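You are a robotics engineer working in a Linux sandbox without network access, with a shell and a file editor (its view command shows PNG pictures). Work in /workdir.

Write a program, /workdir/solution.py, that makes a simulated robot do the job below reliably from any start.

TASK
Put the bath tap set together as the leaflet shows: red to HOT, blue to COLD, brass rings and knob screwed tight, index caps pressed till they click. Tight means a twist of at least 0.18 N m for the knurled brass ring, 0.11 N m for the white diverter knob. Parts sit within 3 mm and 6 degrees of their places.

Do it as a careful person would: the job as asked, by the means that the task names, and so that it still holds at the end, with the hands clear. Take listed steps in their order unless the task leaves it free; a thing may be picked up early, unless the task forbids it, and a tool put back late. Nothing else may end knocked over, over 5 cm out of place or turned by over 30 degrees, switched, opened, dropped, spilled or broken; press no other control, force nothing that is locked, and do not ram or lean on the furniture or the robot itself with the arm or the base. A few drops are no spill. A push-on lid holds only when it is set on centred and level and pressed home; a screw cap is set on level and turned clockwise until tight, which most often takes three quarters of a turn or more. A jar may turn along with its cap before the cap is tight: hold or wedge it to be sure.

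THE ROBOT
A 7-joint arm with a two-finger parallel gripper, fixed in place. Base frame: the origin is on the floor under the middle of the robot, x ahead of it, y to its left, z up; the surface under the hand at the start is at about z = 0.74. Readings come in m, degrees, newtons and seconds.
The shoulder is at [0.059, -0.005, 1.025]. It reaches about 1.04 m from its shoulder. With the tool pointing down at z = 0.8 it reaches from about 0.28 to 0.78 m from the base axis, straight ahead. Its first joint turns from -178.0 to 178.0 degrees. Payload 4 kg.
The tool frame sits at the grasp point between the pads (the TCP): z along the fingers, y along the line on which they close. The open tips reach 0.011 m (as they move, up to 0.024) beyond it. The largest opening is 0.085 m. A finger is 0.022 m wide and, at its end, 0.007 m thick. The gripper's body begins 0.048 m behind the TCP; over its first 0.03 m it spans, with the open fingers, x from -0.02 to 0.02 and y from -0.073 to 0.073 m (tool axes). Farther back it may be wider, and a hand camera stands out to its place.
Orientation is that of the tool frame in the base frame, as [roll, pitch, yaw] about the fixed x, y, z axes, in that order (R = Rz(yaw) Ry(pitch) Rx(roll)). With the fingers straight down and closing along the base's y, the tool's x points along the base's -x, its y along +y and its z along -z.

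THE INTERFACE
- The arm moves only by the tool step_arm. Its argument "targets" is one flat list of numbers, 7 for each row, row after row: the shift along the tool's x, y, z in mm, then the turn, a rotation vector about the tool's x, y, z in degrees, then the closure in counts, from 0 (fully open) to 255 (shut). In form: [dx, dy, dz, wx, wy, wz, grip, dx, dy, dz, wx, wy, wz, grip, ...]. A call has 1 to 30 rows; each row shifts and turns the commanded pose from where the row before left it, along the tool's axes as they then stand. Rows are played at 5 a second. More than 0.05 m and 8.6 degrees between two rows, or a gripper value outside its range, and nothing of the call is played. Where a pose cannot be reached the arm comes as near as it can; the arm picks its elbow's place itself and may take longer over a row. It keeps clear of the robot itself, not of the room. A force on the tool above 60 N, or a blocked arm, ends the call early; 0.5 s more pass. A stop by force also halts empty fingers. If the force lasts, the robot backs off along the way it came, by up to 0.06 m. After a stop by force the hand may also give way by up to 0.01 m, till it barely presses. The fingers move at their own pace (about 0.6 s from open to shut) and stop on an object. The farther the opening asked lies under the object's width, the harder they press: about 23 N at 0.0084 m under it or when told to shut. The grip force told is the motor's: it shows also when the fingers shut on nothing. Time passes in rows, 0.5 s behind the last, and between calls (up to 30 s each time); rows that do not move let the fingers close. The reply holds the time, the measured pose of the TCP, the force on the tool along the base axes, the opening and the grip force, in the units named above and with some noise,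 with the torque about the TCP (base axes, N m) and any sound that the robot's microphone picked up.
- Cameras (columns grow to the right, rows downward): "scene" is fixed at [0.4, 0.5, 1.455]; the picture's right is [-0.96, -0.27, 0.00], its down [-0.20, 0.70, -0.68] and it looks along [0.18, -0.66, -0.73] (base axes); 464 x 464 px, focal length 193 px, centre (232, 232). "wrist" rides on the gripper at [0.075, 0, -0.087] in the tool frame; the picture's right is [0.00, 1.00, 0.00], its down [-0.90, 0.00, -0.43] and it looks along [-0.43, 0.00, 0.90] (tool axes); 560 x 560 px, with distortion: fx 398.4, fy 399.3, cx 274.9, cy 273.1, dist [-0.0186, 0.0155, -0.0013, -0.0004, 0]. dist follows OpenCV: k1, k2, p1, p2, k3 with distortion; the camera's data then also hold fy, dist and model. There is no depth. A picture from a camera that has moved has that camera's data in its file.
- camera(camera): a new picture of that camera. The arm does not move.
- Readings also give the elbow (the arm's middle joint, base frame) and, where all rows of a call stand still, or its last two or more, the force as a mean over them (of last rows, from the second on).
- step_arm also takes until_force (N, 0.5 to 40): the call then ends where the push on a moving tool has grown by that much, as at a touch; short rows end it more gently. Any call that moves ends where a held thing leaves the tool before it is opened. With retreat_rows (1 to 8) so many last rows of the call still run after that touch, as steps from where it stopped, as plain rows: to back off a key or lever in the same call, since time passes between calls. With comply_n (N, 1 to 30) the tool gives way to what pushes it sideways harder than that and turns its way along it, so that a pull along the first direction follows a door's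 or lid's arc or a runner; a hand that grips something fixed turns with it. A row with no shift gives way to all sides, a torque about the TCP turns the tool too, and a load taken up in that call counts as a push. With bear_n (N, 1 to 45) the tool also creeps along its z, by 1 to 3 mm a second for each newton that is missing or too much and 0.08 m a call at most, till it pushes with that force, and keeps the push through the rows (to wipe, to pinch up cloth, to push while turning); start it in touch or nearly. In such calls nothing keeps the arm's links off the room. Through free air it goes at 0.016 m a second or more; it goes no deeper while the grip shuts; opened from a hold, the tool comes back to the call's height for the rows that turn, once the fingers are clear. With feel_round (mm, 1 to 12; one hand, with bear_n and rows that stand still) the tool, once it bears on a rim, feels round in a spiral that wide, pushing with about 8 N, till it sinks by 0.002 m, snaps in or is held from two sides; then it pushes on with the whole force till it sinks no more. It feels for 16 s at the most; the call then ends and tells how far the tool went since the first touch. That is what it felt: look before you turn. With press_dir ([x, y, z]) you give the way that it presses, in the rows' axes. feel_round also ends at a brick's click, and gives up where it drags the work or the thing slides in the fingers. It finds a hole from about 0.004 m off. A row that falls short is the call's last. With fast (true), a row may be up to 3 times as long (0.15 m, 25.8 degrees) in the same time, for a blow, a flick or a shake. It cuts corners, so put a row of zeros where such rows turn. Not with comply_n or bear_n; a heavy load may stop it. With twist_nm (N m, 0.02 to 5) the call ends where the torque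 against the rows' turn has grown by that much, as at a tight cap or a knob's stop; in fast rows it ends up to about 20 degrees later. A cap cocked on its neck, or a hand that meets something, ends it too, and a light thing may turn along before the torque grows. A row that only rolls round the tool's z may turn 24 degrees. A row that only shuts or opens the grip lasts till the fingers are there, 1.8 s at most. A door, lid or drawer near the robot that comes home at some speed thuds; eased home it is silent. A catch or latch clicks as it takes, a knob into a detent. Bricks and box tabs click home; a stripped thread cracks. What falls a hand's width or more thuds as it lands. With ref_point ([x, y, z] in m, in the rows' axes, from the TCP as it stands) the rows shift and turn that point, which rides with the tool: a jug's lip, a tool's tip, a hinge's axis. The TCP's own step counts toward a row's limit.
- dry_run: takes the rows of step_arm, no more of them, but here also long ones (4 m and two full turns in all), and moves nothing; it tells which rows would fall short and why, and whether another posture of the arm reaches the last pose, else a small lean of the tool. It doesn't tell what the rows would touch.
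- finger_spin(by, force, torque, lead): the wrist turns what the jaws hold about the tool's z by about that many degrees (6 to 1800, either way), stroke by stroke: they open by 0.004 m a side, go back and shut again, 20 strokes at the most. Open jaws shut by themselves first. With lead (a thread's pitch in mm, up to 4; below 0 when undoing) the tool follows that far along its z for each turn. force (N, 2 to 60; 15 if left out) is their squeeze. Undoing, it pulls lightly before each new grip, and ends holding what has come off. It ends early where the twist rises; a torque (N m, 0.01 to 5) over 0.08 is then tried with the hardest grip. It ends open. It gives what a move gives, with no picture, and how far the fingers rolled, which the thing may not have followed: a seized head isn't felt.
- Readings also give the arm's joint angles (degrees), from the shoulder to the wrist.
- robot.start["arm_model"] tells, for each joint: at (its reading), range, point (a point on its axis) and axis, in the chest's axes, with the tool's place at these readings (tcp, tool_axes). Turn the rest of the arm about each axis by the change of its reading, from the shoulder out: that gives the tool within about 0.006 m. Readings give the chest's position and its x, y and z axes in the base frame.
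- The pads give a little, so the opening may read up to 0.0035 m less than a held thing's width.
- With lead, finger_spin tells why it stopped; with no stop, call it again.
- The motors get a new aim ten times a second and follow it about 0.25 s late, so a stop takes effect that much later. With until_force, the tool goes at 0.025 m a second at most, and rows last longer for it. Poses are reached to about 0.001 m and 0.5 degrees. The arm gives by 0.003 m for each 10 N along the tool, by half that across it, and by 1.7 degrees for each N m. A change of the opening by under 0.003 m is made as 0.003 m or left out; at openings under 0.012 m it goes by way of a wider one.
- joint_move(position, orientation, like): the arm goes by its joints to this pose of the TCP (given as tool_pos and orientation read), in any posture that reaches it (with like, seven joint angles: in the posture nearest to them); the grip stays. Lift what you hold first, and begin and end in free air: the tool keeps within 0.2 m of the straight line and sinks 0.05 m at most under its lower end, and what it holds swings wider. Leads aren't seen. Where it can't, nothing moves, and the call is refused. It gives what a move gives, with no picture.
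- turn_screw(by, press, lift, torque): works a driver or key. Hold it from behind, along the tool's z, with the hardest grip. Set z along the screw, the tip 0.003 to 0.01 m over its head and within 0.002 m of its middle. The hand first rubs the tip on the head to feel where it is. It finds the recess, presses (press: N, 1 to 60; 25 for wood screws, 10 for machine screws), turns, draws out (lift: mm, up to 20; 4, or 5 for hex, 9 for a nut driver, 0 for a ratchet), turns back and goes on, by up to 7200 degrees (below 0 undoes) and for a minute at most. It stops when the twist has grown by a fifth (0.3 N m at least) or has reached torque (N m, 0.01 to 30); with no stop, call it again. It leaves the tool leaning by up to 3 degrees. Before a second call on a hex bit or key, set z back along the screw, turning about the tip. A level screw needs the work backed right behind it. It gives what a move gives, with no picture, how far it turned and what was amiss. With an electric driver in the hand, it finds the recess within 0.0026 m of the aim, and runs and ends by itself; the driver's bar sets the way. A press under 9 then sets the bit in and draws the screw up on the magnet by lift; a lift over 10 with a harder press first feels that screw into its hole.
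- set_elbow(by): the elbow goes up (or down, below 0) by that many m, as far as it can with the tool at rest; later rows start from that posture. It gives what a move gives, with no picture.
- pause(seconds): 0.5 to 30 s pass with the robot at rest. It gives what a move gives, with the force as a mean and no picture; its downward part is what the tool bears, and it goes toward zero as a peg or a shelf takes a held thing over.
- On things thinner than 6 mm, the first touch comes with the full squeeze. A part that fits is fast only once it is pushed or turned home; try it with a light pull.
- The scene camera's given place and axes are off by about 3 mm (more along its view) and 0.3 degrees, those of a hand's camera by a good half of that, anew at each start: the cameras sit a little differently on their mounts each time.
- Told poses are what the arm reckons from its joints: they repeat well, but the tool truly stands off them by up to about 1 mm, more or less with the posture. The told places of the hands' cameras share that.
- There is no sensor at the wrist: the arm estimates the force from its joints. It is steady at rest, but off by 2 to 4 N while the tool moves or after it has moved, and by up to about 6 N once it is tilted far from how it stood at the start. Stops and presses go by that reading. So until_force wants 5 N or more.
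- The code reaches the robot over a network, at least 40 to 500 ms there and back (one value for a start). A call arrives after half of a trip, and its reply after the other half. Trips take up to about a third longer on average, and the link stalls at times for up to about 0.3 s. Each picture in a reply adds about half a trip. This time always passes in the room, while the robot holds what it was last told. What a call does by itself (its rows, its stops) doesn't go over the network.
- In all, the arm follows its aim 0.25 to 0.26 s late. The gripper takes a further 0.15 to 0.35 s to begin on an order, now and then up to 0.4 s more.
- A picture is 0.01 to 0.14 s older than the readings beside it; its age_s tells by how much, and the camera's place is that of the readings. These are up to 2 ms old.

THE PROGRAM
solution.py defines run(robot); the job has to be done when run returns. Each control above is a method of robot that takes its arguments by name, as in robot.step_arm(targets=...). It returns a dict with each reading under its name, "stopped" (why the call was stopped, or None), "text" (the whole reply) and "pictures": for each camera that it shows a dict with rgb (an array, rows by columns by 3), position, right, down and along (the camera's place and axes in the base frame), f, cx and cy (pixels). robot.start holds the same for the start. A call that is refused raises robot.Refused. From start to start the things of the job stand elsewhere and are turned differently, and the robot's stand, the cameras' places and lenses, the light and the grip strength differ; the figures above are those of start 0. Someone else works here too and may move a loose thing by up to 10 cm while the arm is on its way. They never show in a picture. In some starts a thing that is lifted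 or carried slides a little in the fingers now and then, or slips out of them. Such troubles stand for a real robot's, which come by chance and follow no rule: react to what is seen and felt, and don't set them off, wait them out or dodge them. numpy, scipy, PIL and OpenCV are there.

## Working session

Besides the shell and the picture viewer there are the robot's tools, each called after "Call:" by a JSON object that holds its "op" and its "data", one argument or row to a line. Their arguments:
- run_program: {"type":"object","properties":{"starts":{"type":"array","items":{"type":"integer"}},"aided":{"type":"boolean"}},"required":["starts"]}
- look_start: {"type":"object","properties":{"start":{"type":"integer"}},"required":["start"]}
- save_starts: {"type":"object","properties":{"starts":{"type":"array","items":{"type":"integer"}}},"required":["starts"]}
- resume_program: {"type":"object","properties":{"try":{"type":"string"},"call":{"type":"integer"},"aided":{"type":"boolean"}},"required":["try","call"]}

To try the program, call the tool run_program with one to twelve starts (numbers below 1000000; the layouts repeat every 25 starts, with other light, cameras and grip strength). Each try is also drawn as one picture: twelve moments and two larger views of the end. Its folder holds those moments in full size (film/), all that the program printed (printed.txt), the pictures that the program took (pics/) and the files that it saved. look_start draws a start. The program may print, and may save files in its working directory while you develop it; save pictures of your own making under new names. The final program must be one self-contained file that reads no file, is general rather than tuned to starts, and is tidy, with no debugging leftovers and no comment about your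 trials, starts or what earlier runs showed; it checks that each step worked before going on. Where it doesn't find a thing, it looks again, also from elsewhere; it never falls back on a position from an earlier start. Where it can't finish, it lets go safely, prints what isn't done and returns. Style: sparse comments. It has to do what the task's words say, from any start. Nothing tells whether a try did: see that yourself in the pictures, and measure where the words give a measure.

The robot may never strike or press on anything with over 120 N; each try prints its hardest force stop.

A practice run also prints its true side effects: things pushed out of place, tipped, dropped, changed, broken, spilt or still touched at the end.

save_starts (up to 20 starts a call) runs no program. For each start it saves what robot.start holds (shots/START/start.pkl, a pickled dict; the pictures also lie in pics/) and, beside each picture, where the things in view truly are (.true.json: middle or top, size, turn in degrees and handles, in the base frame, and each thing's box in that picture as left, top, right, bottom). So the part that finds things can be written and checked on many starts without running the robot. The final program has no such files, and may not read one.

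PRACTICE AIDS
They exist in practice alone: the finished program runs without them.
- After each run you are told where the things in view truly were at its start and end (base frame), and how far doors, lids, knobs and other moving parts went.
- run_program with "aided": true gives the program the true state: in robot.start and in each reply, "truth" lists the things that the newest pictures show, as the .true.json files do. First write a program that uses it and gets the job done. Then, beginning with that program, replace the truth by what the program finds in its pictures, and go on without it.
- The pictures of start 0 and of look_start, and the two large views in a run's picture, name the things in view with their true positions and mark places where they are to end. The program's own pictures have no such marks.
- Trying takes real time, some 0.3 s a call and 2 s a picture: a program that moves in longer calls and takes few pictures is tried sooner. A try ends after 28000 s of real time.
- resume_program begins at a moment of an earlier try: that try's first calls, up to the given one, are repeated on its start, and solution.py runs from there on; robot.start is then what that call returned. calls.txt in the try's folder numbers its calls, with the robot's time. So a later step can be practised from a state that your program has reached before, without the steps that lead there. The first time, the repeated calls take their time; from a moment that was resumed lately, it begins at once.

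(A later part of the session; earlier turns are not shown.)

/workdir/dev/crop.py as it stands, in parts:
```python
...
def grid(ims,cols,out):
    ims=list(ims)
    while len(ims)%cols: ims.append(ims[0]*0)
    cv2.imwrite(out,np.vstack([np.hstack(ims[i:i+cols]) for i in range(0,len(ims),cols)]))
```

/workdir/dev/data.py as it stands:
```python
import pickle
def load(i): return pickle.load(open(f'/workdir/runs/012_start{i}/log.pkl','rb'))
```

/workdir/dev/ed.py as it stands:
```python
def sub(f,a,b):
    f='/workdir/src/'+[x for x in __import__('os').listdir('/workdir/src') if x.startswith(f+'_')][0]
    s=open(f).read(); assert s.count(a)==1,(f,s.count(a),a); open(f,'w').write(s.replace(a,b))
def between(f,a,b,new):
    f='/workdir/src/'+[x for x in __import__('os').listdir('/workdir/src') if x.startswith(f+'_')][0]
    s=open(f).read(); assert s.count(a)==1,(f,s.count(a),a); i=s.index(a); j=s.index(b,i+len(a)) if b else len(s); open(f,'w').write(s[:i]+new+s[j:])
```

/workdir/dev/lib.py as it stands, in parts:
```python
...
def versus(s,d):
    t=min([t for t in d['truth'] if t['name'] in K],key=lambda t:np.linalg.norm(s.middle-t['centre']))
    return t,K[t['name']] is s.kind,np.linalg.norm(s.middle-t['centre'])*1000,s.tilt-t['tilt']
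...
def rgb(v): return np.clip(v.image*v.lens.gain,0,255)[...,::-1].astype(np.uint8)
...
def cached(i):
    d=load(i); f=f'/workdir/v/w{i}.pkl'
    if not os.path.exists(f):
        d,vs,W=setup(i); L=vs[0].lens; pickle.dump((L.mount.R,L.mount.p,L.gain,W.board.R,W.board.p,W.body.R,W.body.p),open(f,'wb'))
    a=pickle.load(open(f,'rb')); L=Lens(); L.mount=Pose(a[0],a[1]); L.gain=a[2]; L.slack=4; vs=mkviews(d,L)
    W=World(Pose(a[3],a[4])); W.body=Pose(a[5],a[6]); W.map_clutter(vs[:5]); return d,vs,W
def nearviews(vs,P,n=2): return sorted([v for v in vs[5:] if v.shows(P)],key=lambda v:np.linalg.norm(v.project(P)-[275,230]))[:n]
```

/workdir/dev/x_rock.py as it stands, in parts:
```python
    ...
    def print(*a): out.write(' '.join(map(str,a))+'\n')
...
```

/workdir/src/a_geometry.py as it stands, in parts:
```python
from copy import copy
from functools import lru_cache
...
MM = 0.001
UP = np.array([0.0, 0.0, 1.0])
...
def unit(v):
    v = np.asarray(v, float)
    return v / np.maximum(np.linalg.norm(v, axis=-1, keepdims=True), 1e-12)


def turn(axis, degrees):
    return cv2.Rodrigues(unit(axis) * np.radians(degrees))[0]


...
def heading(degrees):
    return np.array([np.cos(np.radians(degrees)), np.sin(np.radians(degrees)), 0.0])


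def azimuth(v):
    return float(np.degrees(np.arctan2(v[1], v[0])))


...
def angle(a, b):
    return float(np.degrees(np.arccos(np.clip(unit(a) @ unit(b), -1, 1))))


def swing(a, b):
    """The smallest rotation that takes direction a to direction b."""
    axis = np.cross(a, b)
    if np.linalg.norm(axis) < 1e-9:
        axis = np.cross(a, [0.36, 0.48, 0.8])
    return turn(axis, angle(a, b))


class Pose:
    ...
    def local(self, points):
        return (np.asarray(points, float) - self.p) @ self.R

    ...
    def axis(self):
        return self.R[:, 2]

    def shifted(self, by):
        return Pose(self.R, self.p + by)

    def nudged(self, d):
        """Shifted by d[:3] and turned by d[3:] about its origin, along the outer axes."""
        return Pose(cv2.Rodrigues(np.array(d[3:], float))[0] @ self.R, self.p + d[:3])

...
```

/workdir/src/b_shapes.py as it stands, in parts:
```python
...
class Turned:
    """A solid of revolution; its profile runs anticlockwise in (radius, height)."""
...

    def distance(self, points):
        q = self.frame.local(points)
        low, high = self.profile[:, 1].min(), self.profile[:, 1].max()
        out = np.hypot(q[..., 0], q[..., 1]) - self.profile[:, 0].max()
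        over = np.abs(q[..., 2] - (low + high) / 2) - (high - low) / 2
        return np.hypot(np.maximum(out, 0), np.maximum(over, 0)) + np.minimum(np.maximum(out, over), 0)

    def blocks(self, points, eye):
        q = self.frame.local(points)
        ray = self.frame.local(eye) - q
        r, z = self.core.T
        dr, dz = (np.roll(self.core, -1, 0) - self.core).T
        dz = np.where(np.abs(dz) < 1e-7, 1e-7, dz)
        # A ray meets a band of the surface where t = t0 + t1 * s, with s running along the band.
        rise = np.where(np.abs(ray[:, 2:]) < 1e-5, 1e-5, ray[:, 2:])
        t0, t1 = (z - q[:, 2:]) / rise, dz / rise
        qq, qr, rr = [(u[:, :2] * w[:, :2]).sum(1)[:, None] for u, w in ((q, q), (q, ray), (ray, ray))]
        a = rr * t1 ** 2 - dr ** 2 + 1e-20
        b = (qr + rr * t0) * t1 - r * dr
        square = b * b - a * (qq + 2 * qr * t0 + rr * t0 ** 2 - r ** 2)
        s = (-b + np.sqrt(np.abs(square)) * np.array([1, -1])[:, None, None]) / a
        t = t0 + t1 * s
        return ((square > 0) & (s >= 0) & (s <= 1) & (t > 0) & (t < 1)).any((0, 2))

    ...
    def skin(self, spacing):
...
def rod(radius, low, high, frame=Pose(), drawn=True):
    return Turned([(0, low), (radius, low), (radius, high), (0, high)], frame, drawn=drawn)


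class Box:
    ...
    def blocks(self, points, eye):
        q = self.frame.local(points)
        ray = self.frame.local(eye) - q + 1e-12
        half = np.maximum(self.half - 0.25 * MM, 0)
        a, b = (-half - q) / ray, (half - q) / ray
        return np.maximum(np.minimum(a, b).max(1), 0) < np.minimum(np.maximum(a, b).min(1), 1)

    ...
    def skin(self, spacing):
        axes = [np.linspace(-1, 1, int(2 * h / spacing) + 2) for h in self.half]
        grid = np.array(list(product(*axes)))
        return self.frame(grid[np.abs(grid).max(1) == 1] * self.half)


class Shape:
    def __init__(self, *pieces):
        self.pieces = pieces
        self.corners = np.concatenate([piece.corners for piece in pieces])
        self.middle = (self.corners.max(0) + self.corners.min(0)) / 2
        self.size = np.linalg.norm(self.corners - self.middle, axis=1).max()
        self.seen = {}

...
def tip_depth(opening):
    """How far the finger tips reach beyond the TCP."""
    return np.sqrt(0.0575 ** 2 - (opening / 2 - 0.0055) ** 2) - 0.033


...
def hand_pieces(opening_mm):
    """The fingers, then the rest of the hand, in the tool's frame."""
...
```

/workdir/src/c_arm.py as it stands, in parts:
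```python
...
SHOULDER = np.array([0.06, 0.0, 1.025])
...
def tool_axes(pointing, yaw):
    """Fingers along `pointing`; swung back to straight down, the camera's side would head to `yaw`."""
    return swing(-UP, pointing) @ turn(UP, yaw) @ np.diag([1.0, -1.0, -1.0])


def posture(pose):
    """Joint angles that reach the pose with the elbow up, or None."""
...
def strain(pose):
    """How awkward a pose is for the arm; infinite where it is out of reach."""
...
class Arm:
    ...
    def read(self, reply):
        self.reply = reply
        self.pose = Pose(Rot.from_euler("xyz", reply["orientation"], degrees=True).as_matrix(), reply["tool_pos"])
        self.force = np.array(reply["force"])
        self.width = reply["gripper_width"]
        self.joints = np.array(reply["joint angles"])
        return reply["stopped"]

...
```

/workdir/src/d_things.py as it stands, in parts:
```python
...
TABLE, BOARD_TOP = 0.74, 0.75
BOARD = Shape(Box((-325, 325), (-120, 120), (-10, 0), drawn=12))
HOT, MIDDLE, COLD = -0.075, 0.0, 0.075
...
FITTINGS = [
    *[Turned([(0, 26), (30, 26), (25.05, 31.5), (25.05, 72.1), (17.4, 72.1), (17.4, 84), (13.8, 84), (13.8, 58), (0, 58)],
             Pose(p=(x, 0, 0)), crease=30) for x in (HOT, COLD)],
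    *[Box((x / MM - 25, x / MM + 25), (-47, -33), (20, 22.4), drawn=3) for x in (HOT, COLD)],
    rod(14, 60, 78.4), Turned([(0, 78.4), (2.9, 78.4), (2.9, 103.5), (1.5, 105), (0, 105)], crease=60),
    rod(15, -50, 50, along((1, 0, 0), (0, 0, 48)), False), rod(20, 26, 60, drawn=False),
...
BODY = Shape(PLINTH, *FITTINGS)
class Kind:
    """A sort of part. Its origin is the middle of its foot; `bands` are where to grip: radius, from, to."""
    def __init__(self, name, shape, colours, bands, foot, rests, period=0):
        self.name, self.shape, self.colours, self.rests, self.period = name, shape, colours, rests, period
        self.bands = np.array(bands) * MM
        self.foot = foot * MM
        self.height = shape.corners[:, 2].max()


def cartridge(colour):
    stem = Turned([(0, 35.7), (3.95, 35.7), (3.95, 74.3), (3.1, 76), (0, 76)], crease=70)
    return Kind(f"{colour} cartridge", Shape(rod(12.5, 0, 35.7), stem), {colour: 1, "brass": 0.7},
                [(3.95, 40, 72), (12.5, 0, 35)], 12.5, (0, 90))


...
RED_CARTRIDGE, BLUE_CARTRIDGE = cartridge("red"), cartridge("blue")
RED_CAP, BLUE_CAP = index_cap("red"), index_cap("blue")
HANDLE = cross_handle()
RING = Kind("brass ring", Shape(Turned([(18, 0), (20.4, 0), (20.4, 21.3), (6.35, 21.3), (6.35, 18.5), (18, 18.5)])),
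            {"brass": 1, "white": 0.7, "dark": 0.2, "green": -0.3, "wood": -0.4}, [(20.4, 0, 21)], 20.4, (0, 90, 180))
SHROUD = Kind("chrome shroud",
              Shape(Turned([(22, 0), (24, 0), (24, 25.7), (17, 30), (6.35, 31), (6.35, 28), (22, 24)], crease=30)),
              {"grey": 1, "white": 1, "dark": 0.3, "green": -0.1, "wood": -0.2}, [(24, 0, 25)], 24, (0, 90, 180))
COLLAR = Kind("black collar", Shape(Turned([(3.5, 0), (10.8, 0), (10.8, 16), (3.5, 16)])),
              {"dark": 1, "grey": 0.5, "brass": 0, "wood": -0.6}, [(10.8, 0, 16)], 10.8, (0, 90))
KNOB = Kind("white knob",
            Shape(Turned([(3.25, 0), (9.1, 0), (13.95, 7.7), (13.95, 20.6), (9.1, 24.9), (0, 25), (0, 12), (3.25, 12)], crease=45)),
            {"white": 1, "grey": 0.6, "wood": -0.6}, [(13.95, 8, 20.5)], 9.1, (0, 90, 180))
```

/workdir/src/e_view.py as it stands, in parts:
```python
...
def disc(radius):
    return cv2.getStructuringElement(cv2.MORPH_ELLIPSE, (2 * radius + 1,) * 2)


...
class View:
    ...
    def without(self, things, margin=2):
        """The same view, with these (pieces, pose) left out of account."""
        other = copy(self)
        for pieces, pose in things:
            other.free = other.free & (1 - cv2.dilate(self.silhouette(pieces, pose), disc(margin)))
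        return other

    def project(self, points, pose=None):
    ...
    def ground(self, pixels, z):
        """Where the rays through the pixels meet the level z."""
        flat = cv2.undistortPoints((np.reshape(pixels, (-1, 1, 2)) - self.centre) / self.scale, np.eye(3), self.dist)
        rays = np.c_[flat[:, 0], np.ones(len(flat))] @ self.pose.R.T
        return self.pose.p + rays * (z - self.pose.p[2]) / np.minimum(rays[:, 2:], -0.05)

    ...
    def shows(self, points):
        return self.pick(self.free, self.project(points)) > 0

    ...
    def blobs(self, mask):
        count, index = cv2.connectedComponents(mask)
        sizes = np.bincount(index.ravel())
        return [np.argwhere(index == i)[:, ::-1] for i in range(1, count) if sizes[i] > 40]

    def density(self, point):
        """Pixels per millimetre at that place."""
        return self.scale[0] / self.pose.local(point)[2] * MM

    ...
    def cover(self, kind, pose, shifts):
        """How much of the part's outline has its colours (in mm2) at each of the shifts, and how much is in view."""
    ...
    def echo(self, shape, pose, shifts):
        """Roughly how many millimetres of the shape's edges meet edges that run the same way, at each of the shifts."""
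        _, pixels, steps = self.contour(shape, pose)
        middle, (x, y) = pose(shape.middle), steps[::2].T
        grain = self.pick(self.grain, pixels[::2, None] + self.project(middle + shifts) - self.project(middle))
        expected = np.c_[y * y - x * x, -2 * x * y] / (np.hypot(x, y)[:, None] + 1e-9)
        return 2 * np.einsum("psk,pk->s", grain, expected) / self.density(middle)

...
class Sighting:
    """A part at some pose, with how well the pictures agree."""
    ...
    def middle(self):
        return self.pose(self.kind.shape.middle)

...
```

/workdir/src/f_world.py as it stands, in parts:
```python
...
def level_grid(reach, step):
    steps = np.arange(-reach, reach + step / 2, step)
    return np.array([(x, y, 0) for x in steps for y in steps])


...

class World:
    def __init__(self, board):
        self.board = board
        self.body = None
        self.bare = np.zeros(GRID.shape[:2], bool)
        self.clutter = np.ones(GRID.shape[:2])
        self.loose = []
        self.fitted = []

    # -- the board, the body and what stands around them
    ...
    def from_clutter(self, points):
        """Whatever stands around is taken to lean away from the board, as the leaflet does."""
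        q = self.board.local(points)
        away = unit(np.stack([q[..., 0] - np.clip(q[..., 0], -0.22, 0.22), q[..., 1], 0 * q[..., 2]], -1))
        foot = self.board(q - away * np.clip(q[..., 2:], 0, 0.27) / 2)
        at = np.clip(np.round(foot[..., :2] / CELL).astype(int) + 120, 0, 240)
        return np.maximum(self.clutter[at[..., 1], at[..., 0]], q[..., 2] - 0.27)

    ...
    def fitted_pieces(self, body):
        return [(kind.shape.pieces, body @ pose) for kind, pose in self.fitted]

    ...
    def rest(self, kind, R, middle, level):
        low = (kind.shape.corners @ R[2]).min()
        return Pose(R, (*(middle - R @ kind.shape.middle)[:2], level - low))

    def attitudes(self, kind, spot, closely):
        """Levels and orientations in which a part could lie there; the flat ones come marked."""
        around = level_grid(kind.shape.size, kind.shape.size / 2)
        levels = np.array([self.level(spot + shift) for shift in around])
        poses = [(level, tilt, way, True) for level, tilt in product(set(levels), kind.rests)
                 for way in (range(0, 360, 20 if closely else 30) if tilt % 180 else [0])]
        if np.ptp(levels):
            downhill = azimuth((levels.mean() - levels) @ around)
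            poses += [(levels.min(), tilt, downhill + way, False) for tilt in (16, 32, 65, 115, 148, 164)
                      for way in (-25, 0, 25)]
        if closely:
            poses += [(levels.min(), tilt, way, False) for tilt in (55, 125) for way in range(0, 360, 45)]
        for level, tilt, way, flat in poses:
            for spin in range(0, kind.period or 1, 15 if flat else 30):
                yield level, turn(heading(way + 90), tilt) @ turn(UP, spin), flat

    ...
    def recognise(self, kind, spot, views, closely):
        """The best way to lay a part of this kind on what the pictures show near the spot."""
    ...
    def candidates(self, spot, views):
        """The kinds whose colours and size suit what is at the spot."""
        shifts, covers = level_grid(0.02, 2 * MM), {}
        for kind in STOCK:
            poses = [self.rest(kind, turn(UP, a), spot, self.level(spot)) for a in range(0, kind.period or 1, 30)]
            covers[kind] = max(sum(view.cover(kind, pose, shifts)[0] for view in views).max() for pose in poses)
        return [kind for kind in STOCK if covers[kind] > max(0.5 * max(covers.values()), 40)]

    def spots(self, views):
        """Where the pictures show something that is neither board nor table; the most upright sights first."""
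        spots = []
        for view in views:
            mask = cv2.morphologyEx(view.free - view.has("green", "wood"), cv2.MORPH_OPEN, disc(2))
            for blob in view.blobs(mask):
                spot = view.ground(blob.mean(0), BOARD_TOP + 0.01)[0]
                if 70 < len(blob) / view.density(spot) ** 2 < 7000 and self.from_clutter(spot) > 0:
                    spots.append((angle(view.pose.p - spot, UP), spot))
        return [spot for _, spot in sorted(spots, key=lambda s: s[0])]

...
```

```bash
cd /workdir && python3 - <<'EOF'
exec(open('dev/ed.py').read())
between('b','''    def distance(self, points):
        q = self.frame.local(points)
        low, high''','    def blocks','''    def distance(self, points):
        q = self.frame.local(points)
        away = np.stack([np.hypot(q[..., 0], q[..., 1]), q[..., 2]], -1)[..., None, :] - self.profile
        away -= self.step * np.clip((away * self.step).sum(-1) / (self.step ** 2).sum(-1), 0, 1)[..., None]
        far = np.linalg.norm(away, axis=-1) + (self.profile[:, 0] + self.step[:, 0] / 2 == 0)
        nearest = far.argmin(-1)[..., None]
        return np.take_along_axis(np.copysign(far, (away * self.normal).sum(-1)), nearest, -1)[..., 0]

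''')
between('f','    def spots(',None,'''    def patches(self, views):
        """What the pictures show that is neither board nor table, as (view number, pixels); upright sights first."""
        patches = []
        for i, view in enumerate(views):
            mask = cv2.morphologyEx(view.free - view.has("green", "wood"), cv2.MORPH_OPEN, disc(2))
            for blob in view.blobs(mask):
                spot = view.ground(blob.mean(0), BOARD_TOP)[0]
                if len(blob) / view.density(spot) ** 2 < 7000 and self.from_clutter(spot) > 0:
                    patches.append((angle(view.pose.p - spot, UP), i, blob))
        return [patch[1:] for patch in sorted(patches, key=lambda patch: patch[0])]

    def observe(self, views, focus=None):
        """Brings the loose parts up to date with the pictures; those at the focus are measured closely."""
        def close(point):
            return focus is not None and np.linalg.norm((point - focus)[:2]) < 0.035

        def showing(point):
            return [view for view in views if view.shows(point)][:4]

        def accept(part):
            found.append(part)
            views[:] = [view.without([(part.kind.shape.pieces, part.pose)], 3) for view in views]
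        views = [view.without([(FITTINGS, self.body), *self.fitted_pieces(self.body)], 3) for view in views]
        found, tried = [], []
        unseen = [part for part in self.loose if not showing(part.middle) and not close(part.middle)]
        for part in self.loose:
            if part not in unseen and not close(part.middle):
                again = Sighting(part.kind, part.pose, showing(part.middle))
                if again.colour > 0.3 and again.edge > 0.25:
                    accept(part)
        patches = self.patches(views)
        while patches:
            i, blob = patches.pop(0)
            blob = blob[views[i].pick(views[i].free, blob) > 0]
            if not len(blob):
                continue
            spot = views[i].ground(blob.mean(0), BOARD_TOP + 0.01)[0]
            if (len(blob) / views[i].density(spot) ** 2 < 70 or not showing(spot)
                    or any(np.linalg.norm(spot - other) < 0.006 for other in tried)):
                continue
            tried.append(spot)
            options = [self.recognise(kind, spot, showing(spot), close(spot))
                       for kind in self.candidates(spot, showing(spot))]
            best = max(filter(None, options), key=lambda s: s.score, default=None)
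            if best and best.sure:
                accept(best)
                patches.append((i, blob))
        self.loose = []
        for part in sorted(found, key=lambda s: -s.edge) + unseen:
            if [s.kind for s in self.loose + self.fitted].count(part.kind) < STOCK[part.kind]:
                self.loose.append(part)

    # -- parts on the body and in the hand

    def on_seat(self, step, views):
        """The step's part, if it is somewhere on the line above its seat."""
        kind, seat = step.kind, self.body @ Pose(p=(step.x, 0, step.home))
        others = [(s.kind.shape, self.body @ s.pose) for s in self.fitted if s.step.x == step.x] + [(BODY, self.body)]
        shifts = np.arange(-2 * MM, step.top + 3 * MM - step.home, MM)[:, None] * seat.axis
        found = []
        for spin in range(0, kind.period or 1, 15):
            pose = seat @ Pose(turn(UP, spin))
            merit = sum(view.cover(kind, pose, shifts)[0] / 12 + view.echo(kind.shape, pose, shifts) for view in views)
            found.append((merit.max(), pose.shifted(shifts[merit.argmax()])))
        sightings = []
        for pose in (max(found, key=lambda f: f[0])[1], seat, seat.shifted((step.rest - step.home) * seat.axis)):
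            values = fit(kind.shape, views, pose.nudged, [MM, MM, 3 * MM, 0.04, 0.04, 0.1], [7, 5, 4, 3, 2, 2], others)
            sightings.append(Sighting(kind, pose.nudged(values), views, others))
        best = max(sightings, key=lambda s: s.score)
        return best if best.edge > 0.42 and best.colour > 0.15 else None

    def guide(self, step, view):
        """The frame of what the step's part slides onto: the cartridge's stem may lean in its socket."""
        stack = [s for s in self.fitted if s.step.x == step.x]
        if step.x == MIDDLE or not stack:
            return self.body @ Pose(p=(step.x, 0, 0))
        cartridge, pose = stack[0], self.body @ stack[0].pose
        others = [(s.kind.shape, self.body @ s.pose) for s in stack[1:]]

        def place(v):
            return pose.nudged([0, 0, 0, *v, 0])
        pose = place(fit(STEM, [view], place, [0.015, 0.015], [7, 5, 4, 3, 2], others))
        return Pose(swing(self.body.axis, pose.axis) @ self.body.R, pose([0, 0, -cartridge.pose.p[2]]))

    def in_hand(self, kind, expected, view):
        """Where the part sits in the tool's frame; it may have slid or swung between the pads."""
        pad = Pose(p=(0, 0, tip_depth(view.opening) - 0.008))

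        def measure(start, spread):
            def place(v):
                swung = Pose(cv2.Rodrigues(np.array([0, v[3], 0]))[0], v[:3])
                return view.tool @ pad @ swung @ pad.inv @ start
            return Sighting(kind, place(fit(kind.shape, [view], place, spread, [8, 6, 4, 3, 3])), [view])
        firm = measure(expected, [0.4 * MM, 0.2 * MM, 0.4 * MM, 0.015])
        shifts, guesses = level_grid(0.014, MM)[:, [0, 2, 1]], []
        for pitch in range(-40, 41, 8):
            pose = pad @ Pose(turn([0, 1, 0], pitch)) @ pad.inv @ expected
            there, moves = view.tool @ pose, shifts @ view.tool.R.T
            merit = view.cover(kind, there, moves)[0] / 12 + view.echo(kind.shape, there, moves)
            merit *= 1 - np.abs(shifts) @ [12, 0, 4]
            guesses.append((merit.max(), pose.shifted(shifts[merit.argmax()])))
        slipped = [measure(pose, [2 * MM, 0.2 * MM, 3 * MM, 0.1]) for _, pose in sorted(guesses, key=lambda g: -g[0])[:3]]
        slipped = max(slipped, key=lambda s: s.score)
        unmoved = np.abs(view.project(firm.middle) - view.project((view.tool @ expected)(kind.shape.middle))).max() < 4
        best = firm if unmoved and firm.edge > slipped.edge - 0.12 else slipped
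        return view.tool.inv @ best.pose if best.edge > 0.35 else None

    # -- room to move

    def gaps(self, points, ignore=None):
        """Each point's distance from the firm things. The level surfaces are known better and count as farther."""
        gaps = np.minimum(points[:, 2] - TABLE, BOARD.distance(self.board.local(points))) + 3 * MM
        things = [(s.kind.shape, s.pose) for s in self.loose if s is not ignore]
        if self.body:
            things += [(BODY, self.body)] + [(s.kind.shape, self.body @ s.pose) for s in self.fitted]
        for shape, pose in things:
            q = pose.local(points)
            near = ((q > shape.low - 0.03) & (q < shape.high + 0.03)).all(1)
            if near.any():
                gaps[near] = np.minimum(gaps[near], shape.distance(q[near]))
        return gaps
''')
sub('f','return [(kind.shape.pieces, body @ pose) for kind, pose in self.fitted]','return [(s.kind.shape.pieces, body @ s.pose) for s in self.fitted]')
sub('b','''        self.middle = (self.corners.max(0) + self.corners.min(0)) / 2
''','''        self.low, self.high = self.corners.min(0), self.corners.max(0)
        self.middle = (self.low + self.high) / 2
''')
sub('d','''        self.height = shape.corners[:, 2].max()
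''','''        self.points = np.concatenate([piece.skin(5 * MM) for piece in shape.pieces])
''')
sub('d','''def cartridge(colour):
    stem = Turned([(0, 35.7), (3.95, 35.7), (3.95, 74.3), (3.1, 76), (0, 76)], crease=70)
    return Kind(f"{colour} cartridge", Shape(rod(12.5, 0, 35.7), stem),''','''STEM = Shape(Turned([(0, 35.7), (3.95, 35.7), (3.95, 74.3), (3.1, 76), (0, 76)], crease=70))


def cartridge(colour):
    return Kind(f"{colour} cartridge", Shape(rod(12.5, 0, 35.7), *STEM.pieces),''')
sub('d','{colour: 1, "brass": 0.7}','{colour: 1, "brass": 0.6, "white": -0.3}')
s=open('src/d_things.py').read()+'''

class Step:
    """Heights of the part's foot over the body's: level with the `top` of what guides it, `threaded` on that,
    at `rest`, and `home`, once screwed or pressed."""

    def __init__(self, kind, x, top, threaded, rest, home=None, lead=0, torque=0):
        self.kind, self.x, self.lead, self.torque = kind, x, lead, torque
        self.top, self.threaded, self.rest, self.home = np.array([top, threaded, rest, home or rest]) * MM
        self.name = kind.name + {HOT: " (HOT)", MIDDLE: "", COLD: " (COLD)"}[x]


LEAFLET = [[Step(RED_CARTRIDGE, HOT, 84, 78, 58), Step(BLUE_CARTRIDGE, COLD, 84, 78, 58)],
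           [Step(RING, x, 134, 110, 81, 75, lead=1.5, torque=0.27) for x in (HOT, COLD)],
           [Step(SHROUD, x, 134, 101, 72.1) for x in (HOT, COLD)],
           [Step(COLLAR, MIDDLE, 105, 100, 78.4)],
           [Step(KNOB, MIDDLE, 105, 102, 100, 94.4, lead=1.0, torque=0.17)],
           [Step(HANDLE, x, 134, 128, 103) for x in (HOT, COLD)],
           [Step(RED_CAP, HOT, 134, 130, 128, 127), Step(BLUE_CAP, COLD, 134, 130, 128, 127)]]
'''
open('src/d_things.py','w').write(s)
sub('f','''class World:
''','''Fitted = namedtuple("Fitted", "step kind pose")


class World:
''')
sub('a','from copy import copy','from collections import namedtuple\nfrom copy import copy')
EOF
cat > src/g_plan.py <<'EOF'
# ---------------------------------------------------------------- planning

PLAY = 12 * MM
CAMERA = np.array([0.075, 0, -0.087])
DOWNWARD = np.diag([1.0, -1.0, -1.0])
Grip = namedtuple("Grip", "cost width pose")
Plan = namedtuple("Plan", "cost width pick held target")


@lru_cache(None)
def hand_points(width_mm):
    """Points on the hand, opened round a thing of that width and shut on it, and the margin that each needs."""
    pieces = hand_pieces(min(width_mm + round(PLAY / MM), 85))
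    fine = [pieces[i].skin(6 * MM) for i in (0, 1, 5, 6)] + [hand_pieces(width_mm)[i].corners for i in (0, 5)]
    coarse = [piece.skin(16 * MM) for i, piece in enumerate(pieces) if i not in (0, 1, 5, 6)]
    fine, coarse = np.concatenate(fine), np.concatenate(coarse)
    return np.r_[fine, coarse], np.repeat([0, 6 * MM], [len(fine), len(coarse)])


def crowding(world, tool, width, ignore=None, wanted=6 * MM):
    """The cost of having the hand there; infinite where it would touch something."""
    points, margins = hand_points(round(width / MM))
    points = tool(points)
    gap = (world.gaps(points, ignore) - margins).min()
    if gap < 1.2 * MM:
        return np.inf
    return 4 * max(1 - gap / wanted, 0) ** 2 + min(max(0.01 - world.from_clutter(points).min(), 0) / 0.012, 5) ** 2


def effort(tool):
    lean, cost = angle(tool.axis, -UP), strain(tool)
    return np.inf if lean > 62 or cost == np.inf else cost + (lean / 45) ** 2 + (posture(tool)[6] / 160) ** 2


@lru_cache(None)
def grips(kind, pitch):
    """Ways to hold the part with the fingers that many degrees off its axis, the firmest first."""
    R, found = turn([0, 1, 0], pitch) @ DOWNWARD, []
    for (radius, low, high), aside, depth in product(kind.bands, (0, -5, 5), np.arange(2, 19, 1.5)):
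        tip = tip_depth(2 * radius)
        pose = Pose(R, (low + high) / 2 * UP - R @ [aside * MM, 0, tip - depth * MM])
        line = pose.local(np.linspace(low, high, 40)[:, None] * UP)
        on_pad = (np.abs(line[:, 0]) < 10 * MM) & (line[:, 2] < tip - 0.7 * MM) & (line[:, 2] > tip - 30 * MM)
        held, wanted = on_pad.mean() * (high - low), min(high - low, 14 * MM if radius > 5 * MM else 26 * MM)
        if held > 0.35 * wanted and pose.local(kind.points)[:, 2].min() > -0.044:
            found.append(Grip(6 * max(1 - held / wanted, 0) ** 2 + 0.1 * bool(aside) + depth / 60, 2 * radius, pose))
    return sorted(found, key=lambda grip: grip.cost)


def spun(kind, pose):
    """The part's pose turned about its own axis in all the ways that look the same."""
    if not kind.period:
        level = np.cross(UP, pose.axis if abs(pose.axis[2]) < 0.999 else pose.p - SHOULDER)
        pose = pose @ Pose(turn(UP, azimuth(level @ pose.R) - 90))
    return [pose @ Pose(turn(UP, spin)) for spin in range(0, 360, kind.period or 15)]


def plan_move(world, part, targets, steepest=90, limit=60):
    """The cheapest way to take the part to one of the targets, which come as (cost, pose)."""
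    kind, best = part.kind, Plan(limit, 0, None, None, None)
    targets = [(cost, pose) for cost, target in targets for pose in spun(kind, target)]
    places, picks = {}, []
    for pitch in range(-steepest, steepest + 1, 10):
        if grips(kind, pitch):
            sample = grips(kind, pitch)[0].pose
            sources = [(effort(pose @ sample), pose) for pose in spun(kind, part.pose)]
            if min(cost for cost, _ in sources) < limit:
                places[pitch] = sorted([(cost + effort(pose @ sample), pose) for cost, pose in targets],
                                       key=lambda place: place[0])[:10]
                picks += [(cost + abs(pitch) / 40, pitch, pose) for cost, pose in sources]
    for pick_cost, pitch, source in sorted(picks, key=lambda pick: pick[0] + places[pick[1]][0][0]):
        misses = 0
        for grip in grips(kind, pitch):
            cost, pick = pick_cost + grip.cost, source @ grip.pose
            if cost + places[pitch][0][0] >= best.cost or misses > 5:
                break
            tips = np.concatenate([hand_pieces(round(grip.width / MM))[i].corners for i in (0, 5)])
            if world.gaps(pick(tips), part).min() < 4 * MM:
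                continue
            if world.gaps((places[pitch][0][1] @ grip.pose)(tips), part).min() < 2 * MM:
                continue
            misses += 1
            cost += crowding(world, pick, grip.width, part)
            if cost + places[pitch][0][0] < best.cost:
                cost += crowding(world, pick.shifted(-0.03 * pick.axis), grip.width, part)
            for place_cost, target in places[pitch]:
                if cost + place_cost < best.cost:
                    total = cost + place_cost + crowding(world, target @ grip.pose, grip.width, part, 4 * MM)
                    if total < best.cost:
                        best = Plan(total, grip.width, pick, grip.pose.inv, target)
    return best if best.pick else None


def resting_places(world, kind, near, tilt, ignore=None):
    """Free places on the board where the part can be put down upright, or else on its side."""
    spots = world.board(level_grid(0.27, 0.015)[:, [0, 1, 2]])
    spots = spots[np.abs(world.board.local(spots)[:, 1]) < 0.08]
    things = [s.middle for s in world.loose if s is not ignore] + list(world.body(BODY.corners))
    room = np.linalg.norm((spots[:, None] - things)[..., :2], axis=2).min(1)
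    room = np.minimum(room, BODY.distance(world.body.local(spots + 0.01 * UP)))
    reach = np.linalg.norm((spots - SHOULDER)[:, :2], axis=1)
    costs = (np.maximum(0.085 - room, 0) / 0.02) ** 2 + ((reach - 0.52) / 0.1) ** 2 + np.linalg.norm(spots - near, axis=1) / 0.15
    targets = []
    for _ in range(2):
        spot, cost = spots[costs.argmin()], costs.min()
        costs[np.linalg.norm(spots - spot, axis=1) < 0.08] = np.inf
        outward = azimuth(spot - SHOULDER)
        attitudes = [(0, turn(UP, outward + a)) for a in range(0, kind.period or 1, 30)]
        if tilt > 50:
            lean = np.degrees(np.arctan2(kind.foot, kind.shape.middle[2])) * 0.4
            attitudes += [(1, turn(heading(outward + a), lean)) for a in range(0, 360, 45)]
            attitudes += [(12 + extra, turn(heading(outward + a), side)) for a in (0, 180, 45, 135, 225, 315)
                          for extra, side in ((0, 90), (2, 102))]
        targets += [(cost + extra, world.rest(kind, R, spot, BOARD_TOP + MM)) for extra, R in attitudes]
    return targets


def plan_view(world, point, width, distances, apart=(), spins=(0, -45, 45, -90, 90), aims=None):
    """A tool pose that shows the point, from another side than the camera positions in `apart`."""
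    outward, options = azimuth(point - SHOULDER), []
    for spin, lean, (back, aside), distance in product(
            spins, (0, 12, 24, 36), aims or [*product((8, 20), (-21, 0, 21)), (34, 0)], distances):
        R = tool_axes(turn(heading(outward - 90), lean) @ -UP, outward + spin)
        sight = R @ unit([-np.tan(np.radians(back)), np.tan(np.radians(aside)), 1])
        tool = Pose(R, point - distance * sight - R @ CAMERA)
        cost = strain(tool) + (spin / 70) ** 2 + (lean / 30) ** 2 + (distance - distances[0]) / 0.04
        cost += ((angle(sight, -UP) - 27) / 12) ** 2 + sum(max(36 - angle(point - eye, sight), 0) ** 2 / 60 for eye in apart)
        options.append((cost, tool))
    best, ring = (np.inf, None), point + level_grid(0.015, 0.015)
    for cost, tool in sorted(options, key=lambda option: option[0]):
        if cost >= best[0]:
            break
        if world.body:
            cost += crowding(world, tool, width, wanted=0.03)
            for pieces, pose in [(FITTINGS, world.body)] * int(point[2] < 0.8):
                cost += 8 * np.any([p.blocks(pose.local(ring), pose.local(tool(CAMERA))) for p in pieces], 0).mean()
        best = min(best, (cost, tool), key=lambda option: option[0])
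    return best[1]


def plan_route(world, arm, goal, load):
    """Poses from the present one to the goal, raised as far as the hand and the points of its load need."""
    at, degrees = arm.between(arm.aim, goal, arm.joints[6])
    length = np.linalg.norm((goal.p - arm.aim.p)[:2])
    count = int(max(np.linalg.norm(goal.p - arm.aim.p) / 0.03, degrees / 7.5)) + 1
    poses = [at(i / count) for i in range(count + 1)]
    points, margins = hand_points(max(round((arm.width - PLAY) / MM), 0))
    points, margins = np.r_[points, load], np.r_[margins, np.zeros(len(load))]
    heights = []
    for pose in poses[1:-1]:
        for lift in np.arange(0, 0.25, 0.01):
            there = pose(points) + lift * UP
            if (world.gaps(there) - margins).min() > 0.016 and world.from_clutter(there).min() > -lift / 6:
                break
        heights.append(pose.p[2] + lift if lift else 0)
    needed = np.array([0, 0, *heights, 0, 0])
    needed = np.max([needed[:-2], needed[1:-1], needed[2:]], 0)
    steps = np.arange(count + 1)
    needed = (needed - np.abs(steps - steps[:, None]) * max(length / count, 0.012)).max(1)
    raised = [pose.shifted(max(z - pose.p[2], 0) * UP) for pose, z in zip(poses, needed)]
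    return [pose for i, pose in enumerate(raised) if 0 < i < count or pose.p[2] > poses[i].p[2]] + [goal]
EOF
cat > dev/t_plan.py <<'EOF'
exec(open('/workdir/dev/lib.py').read())
def desc(p): 
    if p is None: return 'none'
    t=p.target@p.held.inv; f=lambda x:'lean %2.0f j%s'%(angle(x.axis,-UP),posture(x)[4:].round().astype(int))
    return 'c%.1f pitch %2.0f tip %.1f | %s -> %s tilt %.0f'%(p.cost,angle(p.held.axis,-UP),p.held.local([0,0,tip_depth(p.width)])[2]*1000,f(p.pick),f(t),angle(p.target.axis,UP))
for i in map(int,sys.argv[1:]):
    d,vs,W=cached(i); W.observe(vs[:5])
    for t in d['truth']:
        if t['name'] in K and t['tilt']>2: P=np.array(t['centre']); W.observe(nearviews(vs,P),P)
    print(i,len(W.loose))
    for step in sum(LEAFLET,[]):
        seat=W.body@Pose(p=(step.x,0,step.rest)); ps=[s for s in W.loose if s.kind is step.kind]
        if ps:
            part=min(ps,key=lambda s:np.linalg.norm(s.middle-seat.p)); t0=time.time()
            for n in range(4):
                p=plan_move(W,part,[(0,seat)],20,8)
                if p:
                    if i==7 or p.cost>3.5: print('  ',step.name,'r %.2f'%np.hypot(*part.middle[:2]),'tilt %.0f'%part.tilt,desc(p),'%.1fs'%(time.time()-t0))
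                    break
                p=plan_move(W,part,resting_places(W,part.kind,part.middle,part.tilt,part)); print('   *',step.name,'r %.2f'%np.hypot(*part.middle[:2]),'tilt %.0f'%part.tilt,desc(p),'%.1fs'%(time.time()-t0))
                if not p: break
                tl=angle(p.target.axis,UP); part.pose=W.rest(part.kind,swing(p.target.axis,UP if tl<45 else p.target.axis*[1,1,0])@p.target.R,p.target(part.kind.shape.middle),BOARD_TOP)
            W.loose.remove(part)
        W.fitted.append(Fitted(step,step.kind,Pose(p=(step.x,0,step.home))))
EOF
export OMP_NUM_THREADS=1; python3 dev/t_plan.py 7 1 3 > v/o1.txt 2>&1 & python3 dev/t_plan.py 2 4 11 9 > v/o2.txt 2>&1; wait; cat v/o1.txt v/o2.txt
```

```text
7 11
   red cartridge (HOT) r 0.84 tilt 0 c1.1 pitch 20 tip 47.1 | lean 20 j[ 0 51  0] -> lean 20 j[ 0 39  0] tilt 0 0.1s
   * blue cartridge (COLD) r 0.72 tilt 0 c3.7 pitch 20 tip 13.9 | lean 20 j[-18  82 118] -> lean 20 j[-27  27  59] tilt 0 8.2s
   blue cartridge (COLD) r 0.67 tilt 0 c0.2 pitch  0 tip 46.5 | lean  0 j[ 0 61  0] -> lean  0 j[ 0 69  0] tilt 0 8.3s
   * brass ring (HOT) r 0.94 tilt 19 c35.5 pitch 60 tip 13.8 | lean 42 j[ 32  28 -53] -> lean 60 j[-49  80 151] tilt 0 1.0s
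   brass ring (HOT) r 0.54 tilt 0 c0.3 pitch  0 tip 7.0 | lean  0 j[ 0 39 75] -> lean  0 j[ 0 78  0] tilt 0 1.3s
   brass ring (COLD) r 0.48 tilt 28 c1.4 pitch 20 tip 7.2 | lean 25 j[-71  24  36] -> lean 20 j[16 88 49] tilt 0 0.1s
   chrome shroud (HOT) r 0.82 tilt 0 c0.9 pitch 20 tip 10.6 | lean 20 j[ 0 44  0] -> lean 20 j[ 0 36  0] tilt 0 0.0s
   chrome shroud (COLD) r 0.60 tilt 0 c0.0 pitch  0 tip 10.5 | lean  0 j[ 0 46  0] -> lean  0 j[ 0 65  0] tilt 0 0.1s
   black collar r 0.52 tilt 34 c2.4 pitch  0 tip 3.0 | lean 34 j[139  31   5] -> lean  0 j[ 0 70  0] tilt 0 0.9s
   * white knob r 0.44 tilt 180 none 0.2s
   cross handle (HOT) r 0.61 tilt 0 c0.5 pitch  0 tip 12.0 | lean  0 j[ 0 48 89] -> lean  0 j[  0  81 -30] tilt 0 0.0s
   red index cap (HOT) r 0.69 tilt 38 c1.7 pitch 10 tip 0.9 | lean 28 j[42 36 89] -> lean 10 j[  3  62 -18] tilt 0 0.4s
   * blue index cap (COLD) r 0.74 tilt 91 c8.1 pitch 50 tip -0.8 | lean 41 j[-103   23  -48] -> lean 26 j[-56  27 108] tilt 24 3.1s
   blue index cap (COLD) r 0.61 tilt 0 c0.6 pitch  0 tip 1.8 | lean  0 j[ 0 47  0] -> lean  0 j[ 0 72  0] tilt 0 3.5s
1 12
   * cross handle (COLD) r 0.65 tilt 0 none 1.9s
   * red index cap (HOT) r 0.61 tilt 90 c6.1 pitch 60 tip 4.2 | lean 30 j[  71   25 -118] -> lean 36 j[36 72 56] tilt 24 2.8s
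3 12
   * red cartridge (HOT) r 0.79 tilt 90 none 2.1s
   * black collar r 0.53 tilt 0 c5.1 pitch 40 tip 8.5 | lean 40 j[98 37 17] -> lean 40 j[-91  36 -28] tilt 0 7.2s
   * white knob r 0.41 tilt 92 c5.9 pitch 50 tip 11.0 | lean 42 j[-4 82 -4] -> lean 38 j[-44  59 124] tilt 14 2.5s
   * cross handle (HOT) r 0.71 tilt 0 none 1.6s
   * cross handle (COLD) r 0.71 tilt 0 none 1.2s
   * red index cap (HOT) r 0.64 tilt 90 c6.0 pitch 60 tip 3.5 | lean 30 j[  50   37 -108] -> lean 36 j[36 73 57] tilt 24 2.7s
2 12
4 12
   * brass ring (HOT) r 0.91 tilt 0 c7.3 pitch 40 tip 11.0 | lean 40 j[ -39   40 -117] -> lean 40 j[20 94 27] tilt 0 0.4s
   * brass ring (COLD) r 0.76 tilt 22 c3.7 pitch 30 tip 7.5 | lean  8 j[-1 56  4] -> lean 30 j[-58  35 130] tilt 0 0.3s
11 12
   * chrome shroud (HOT) r 0.79 tilt 18 c6.1 pitch 30 tip 10.8 | lean 13 j[-6 55  2] -> lean 30 j[-65  29 118] tilt 0 0.6s
   * black collar r 0.68 tilt 145 none 0.5s
   * red index cap (HOT) r 0.72 tilt 89 c10.8 pitch 80 tip 9.8 | lean  9 j[   8   78 -120] -> lean 57 j[63 68 26] tilt 24 2.2s
9 12
   * brass ring (COLD) r 0.89 tilt 0 none 1.2s
```

```bash
cd /workdir && ls src && cat > dev/t2.py <<'EOF'
exec(open('/workdir/dev/lib.py').read())
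ims=[]
def why(W,part,pitch=0):
    out=[]
    for pose in spun(part.kind,part.pose)[::1 if part.kind.period else 4]:
        g=grips(part.kind,pitch)[0]; tool=pose@g.pose; pts,m=hand_points(round(g.width/MM)); gp=W.gaps(tool(pts),part)-m
        out.append('e%.1f gap %.0f@%s cl %.0f'%(effort(tool),gp.min()*1000,(pts[gp.argmin()]*1000).round().astype(int),W.from_clutter(tool(pts)).min()*1000))
    print('   ',' | '.join(out))
for i,names in ((1,['handle']),(3,['handle','red cart','collar']),(7,['blue cart','knob']),(9,['ring'])):
    d,vs,W=cached(i); W.observe(vs[:5])
    for s in W.loose:
        if any(n in s.kind.name for n in names):
            t,ok,e,dt=versus(s,d); print(i,s.kind.name,'r %.2f'%np.hypot(*s.middle[:2]),'tilt %.0f err %.1f'%(s.tilt,e)); why(W,s,0 if np.hypot(*s.middle[:2])<.8 else 30)
    im=cv2.resize(np.uint8(np.clip(W.clutter*2000+128,0,255))[20:220,100:230],None,fx=2,fy=2,interpolation=0); im=cv2.cvtColor(im,cv2.COLOR_GRAY2BGR); im[im[...,0]<128]=(0,0,120)
    px=lambda p:(int((p[0]/CELL+20.5)*2),int((p[1]/CELL+100.5)*2))
    for s in W.loose: cv2.circle(im,px(s.middle),4,(0,160,0),-1)
    for c in W.board(BOARD.corners): cv2.circle(im,px(c),2,(255,0,0),-1)
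    ims.append(im)
grid(ims,4,'v/a.png')
EOF
python3 dev/t2.py
```

```text
a_geometry.py
b_shapes.py
c_arm.py
d_things.py
e_view.py
f_world.py
g_plan.py
1 cross handle r 0.65 tilt 0 err 0.4
    e0.1 gap -222@[-14 -52 -29] cl 12 | e1.2 gap -211@[ -7  42 -38] cl 20 | e0.9 gap -222@[ 14  52 -29] cl 20 | e0.1 gap -211@[  6 -42 -38] cl 20
1 cross handle r 0.71 tilt 0 err 0.2
    e0.0 gap -219@[ -7  42 -38] cl 30 | e0.1 gap 15@[-11 -34  20] cl 30 | e1.4 gap -219@[  6 -42 -38] cl 20 | e0.7 gap 15@[11 34 20] cl 20
3 red cartridge r 0.78 tilt 0 err 0.7
    einf gap -216@[  0  33 -31] cl 120 | einf gap 19@[-11 -20  24] cl 124 | einf gap -215@[-20 -19 -29] cl 94 | einf gap -216@[  0 -33 -31] cl 86 | einf gap 19@[11 20 24] cl 124 | einf gap -215@[ 20  19 -29] cl 108
3 black collar r 0.53 tilt 0 err 0.7
    e0.0 gap -186@[ 20 -20 -15] cl 110 | e0.1 gap -178@[ 20  14 -42] cl 130 | e0.6 gap -204@[ 14  56 -48] cl 130 | einf gap -186@[-20  20 -15] cl 130 | e0.6 gap -178@[-20 -14 -42] cl 130 | e0.1 gap -204@[-14 -56 -48] cl 110
3 cross handle r 0.71 tilt 0 err 0.3
    e0.0 gap -211@[  6  42 -38] cl 86 | e0.4 gap -223@[ 14 -52 -29] cl 76 | einf gap -211@[ -7 -42 -38] cl 76 | e0.3 gap -223@[-14  52 -29] cl 76
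3 cross handle r 0.59 tilt 0 err 0.2
    e0.1 gap -223@[-14 -52 -29] cl 20 | e0.8 gap -211@[ -7  42 -38] cl 30 | e1.3 gap -223@[ 14  52 -29] cl 30 | e0.1 gap -211@[  6 -42 -38] cl 30
7 blue cartridge r 0.72 tilt 0 err 0.2
    e0.0 gap -206@[  6 -19 -29] cl 42 | e0.1 gap -211@[  0 -20 -26] cl 52 | e0.6 gap -214@[ 20 -19 -29] cl 50 | einf gap -206@[ -7  19 -29] cl 70 | e0.6 gap -211@[  0  20 -26] cl 52 | e0.1 gap -214@[-20  19 -29] cl 50
7 white knob r 0.44 tilt 180 err 1.1
    einf gap -340@[ -41   20 -330] cl 108 | einf gap -340@[ -34  -31 -330] cl 120 | einf gap -340@[   3  -46 -330] cl 118 | einf gap -340@[  44  -14 -330] cl 108 | einf gap -340@[  38   26 -330] cl 86 | einf gap -340@[ -10   45 -330] cl 74
9 brass ring r 0.72 tilt 0 err 1.0
    e0.0 gap 10@[-11 -28  23] cl 62 | e0.1 gap 10@[ 11 -28  23] cl 76 | e0.6 gap 10@[ 11 -28  23] cl 50 | einf gap 10@[11 28 23] cl 60 | e0.6 gap 10@[-11  28  23] cl 76 | e0.1 gap 10@[-11  28  23] cl 70
9 brass ring r 0.89 tilt 0 err 1.1
    einf gap 5@[ 11 -28  23] cl 14 | einf gap 5@[ 11 -28  23] cl -10 | einf gap 5@[ 11 -28  23] cl 30 | einf gap 5@[11 28 23] cl 20 | einf gap 5@[11 28 23] cl 30 | einf gap 5@[11 28 23] cl -36
```

```bash
cd /workdir && python3 - <<'EOF'
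exec(open('dev/ed.py').read())
between('b','''        away -= self.step''','    def blocks','''        over = away[..., 1] > 0
        beside = away[..., 0] < away[..., 1] * self.step[:, 0] / (self.step[:, 1] + 1e-12)
        inside = ((over != np.roll(over, -1, -1)) & beside).sum(-1) % 2
        away -= self.step * np.clip((away * self.step).sum(-1) / (self.step ** 2).sum(-1), 0, 1)[..., None]
        return np.linalg.norm(away, axis=-1).min(-1) * (1 - 2 * inside)

''')
sub('g','steepest=90','steepest=170')
sub('f','''        for level, tilt, way, flat in poses:
            for spin in range(0, kind.period or 1, 15 if flat else 30):
                yield''','''        for level, tilt, way, flat in poses:
            for spin in range(0, kind.period or 1, 15 if flat else 30) if tilt <= max(kind.rests) else ():
                yield''')
sub('f','''        unseen = [part for part in self.loose if not showing(part.middle) and not close(part.middle)]
        for part in self.loose:
            if part not in unseen and not close(part.middle):
                again = Sighting(part.kind, part.pose, showing(part.middle))
                if again.colour > 0.3 and again.edge > 0.25:
                    accept(part)
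''','''        unseen = []
        for part in self.loose:
            clear = [view for view in views if view.shows(part.pose(part.kind.points)).mean() > 0.8]
            again = Sighting(part.kind, part.pose, clear)
            if not close(part.middle) and (not clear or again.colour > 0.3 and again.edge > 0.25):
                accept(part, found if clear else unseen)
''')
sub('f','''        def accept(part):
            found.append(part)''','''        def accept(part, among):
            among.append(part)''')
sub('f','''        found, tried = [], []
        unseen = []
''','''        found, unseen, tried = [], [], []
''')
sub('f','accept(best)','accept(best, found)')
EOF
export OMP_NUM_THREADS=1; sed -i 's/if i==7 or p.cost>3.5/if p.cost>3/' dev/t_plan.py; python3 dev/t_plan.py 7 1 3 0 5 6 > v/o1.txt 2>&1 & python3 dev/t_plan.py 2 4 11 9 8 10 > v/o2.txt 2>&1; wait; cat v/o1.txt v/o2.txt
```

```text
7 12
   * brass ring (HOT) r 0.94 tilt 19 c8.3 pitch 50 tip 9.2 | lean 34 j[-7 37 -5] -> lean 50 j[  45   87 -124] tilt 0 0.3s
   * white knob r 0.44 tilt 180 c20.6 pitch 130 tip 13.6 | lean 50 j[  36   71 -159] -> lean 40 j[-20  91 -25] tilt 90 4.1s
   * white knob r 0.53 tilt 90 c4.6 pitch 40 tip 10.4 | lean 50 j[101  49   4] -> lean 26 j[-46  38 114] tilt 14 7.6s
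   * blue index cap (COLD) r 0.74 tilt 91 c8.1 pitch 50 tip -0.8 | lean 41 j[-103   23  -48] -> lean 26 j[-56  27 108] tilt 24 4.2s
1 12
   * red index cap (HOT) r 0.61 tilt 90 c5.2 pitch 40 tip -0.6 | lean 50 j[108  45  15] -> lean 16 j[ 0 25  0] tilt 24 4.4s
3 12
   * white knob r 0.41 tilt 92 c5.9 pitch 50 tip 11.0 | lean 42 j[-4 82 -4] -> lean 38 j[  43   60 -122] tilt 14 5.4s
   * red index cap (HOT) r 0.64 tilt 90 c6.0 pitch 50 tip -0.8 | lean 40 j[68 41 51] -> lean 26 j[ 44  32 -93] tilt 24 3.1s
0 12
5 12
   * brass ring (COLD) r 0.87 tilt 0 c6.1 pitch 30 tip 8.8 | lean 30 j[ 0 36  0] -> lean 30 j[-57  36 129] tilt 0 0.3s
6 12
2 12
4 12
   * brass ring (HOT) r 0.91 tilt 0 c6.3 pitch 30 tip 8.8 | lean 30 j[ 0 41  0] -> lean 30 j[-51  33 100] tilt 0 0.4s
   * brass ring (COLD) r 0.76 tilt 22 c3.7 pitch 30 tip 7.5 | lean  8 j[-1 56  4] -> lean 30 j[-58  35 130] tilt 0 0.4s
11 12
   * chrome shroud (HOT) r 0.79 tilt 18 c6.1 pitch 30 tip 10.8 | lean 13 j[-6 55  2] -> lean 30 j[-65  29 118] tilt 0 0.6s
   * red index cap (HOT) r 0.72 tilt 89 c10.8 pitch 80 tip 9.8 | lean  9 j[   8   78 -120] -> lean 57 j[63 68 26] tilt 24 5.0s
9 12
   * brass ring (COLD) r 0.89 tilt 0 c4.9 pitch 30 tip 8.8 | lean 30 j[ 0 33  0] -> lean 30 j[  54   32 -104] tilt 0 0.3s
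8 12
   * chrome shroud (HOT) r 0.91 tilt 15 c7.2 pitch 50 tip 11.2 | lean 36 j[-2 26 -4] -> lean 50 j[  46   88 -124] tilt 0 0.2s
   * black collar r 0.76 tilt 0 none 8.1s
10 12
```

```bash
cd /workdir && cat > dev/t2.py <<'EOF'
exec(open('/workdir/dev/lib.py').read())
d,vs,W=cached(8); W.observe(vs[:5]); s=[s for s in W.loose if s.kind is COLLAR][0]
print(W.body.local(s.middle),W.board.local(s.middle),s.tilt,versus(s,d)[2])
for pitch in (0,20,-20,40,-40):
    out=[]
    for pose in spun(s.kind,s.pose)[::3]:
        g=[g for g in grips(s.kind,pitch) if W.gaps((pose@g.pose)(hand_pieces(22)[0].corners),s).min()>.004][:1] or grips(s.kind,pitch); tool=pose@g[0].pose; pts,m=hand_points(22); gp=W.gaps(tool(pts),s)-m
        out.append('%.0f/%.0f/%.0f'%(min(effort(tool),99),gp.min()*1000,W.from_clutter(tool(pts)).min()*1000))
    print(pitch,out)
v=nearviews(vs,s.middle)[0]; cv2.imwrite('v/a.png',rgb(v))
EOF
python3 dev/t2.py
```

```text
[-0.153 -0.166 -0.002] [ 0.153  0.136 -0.002] 0.0 0.39740340944880514
0 ['0/1/120', '0/1/140', '0/1/140', '1/5/140', '99/1/140', '1/1/140', '0/1/126', '0/5/128']
20 ['0/0/60', '0/-1/110', '0/-1/120', '1/3/160', '99/2/176', '1/-2/148', '0/-1/60', '0/4/50']
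-20 ['4/-1/162', '0/-1/146', '1/0/70', '2/4/50', '99/0/60', '2/-2/130', '1/-0/130', '0/5/160']
40 ['99/-1/80', '3/-1/64', '1/-1/98', '1/4/100', '99/2/122', '1/-2/150', '1/-2/50', '3/-5/70']
-40 ['99/2/160', '2/-1/150', '2/-1/42', '4/4/70', '99/-1/80', '99/-2/62', '2/-1/98', '2/4/110']
```

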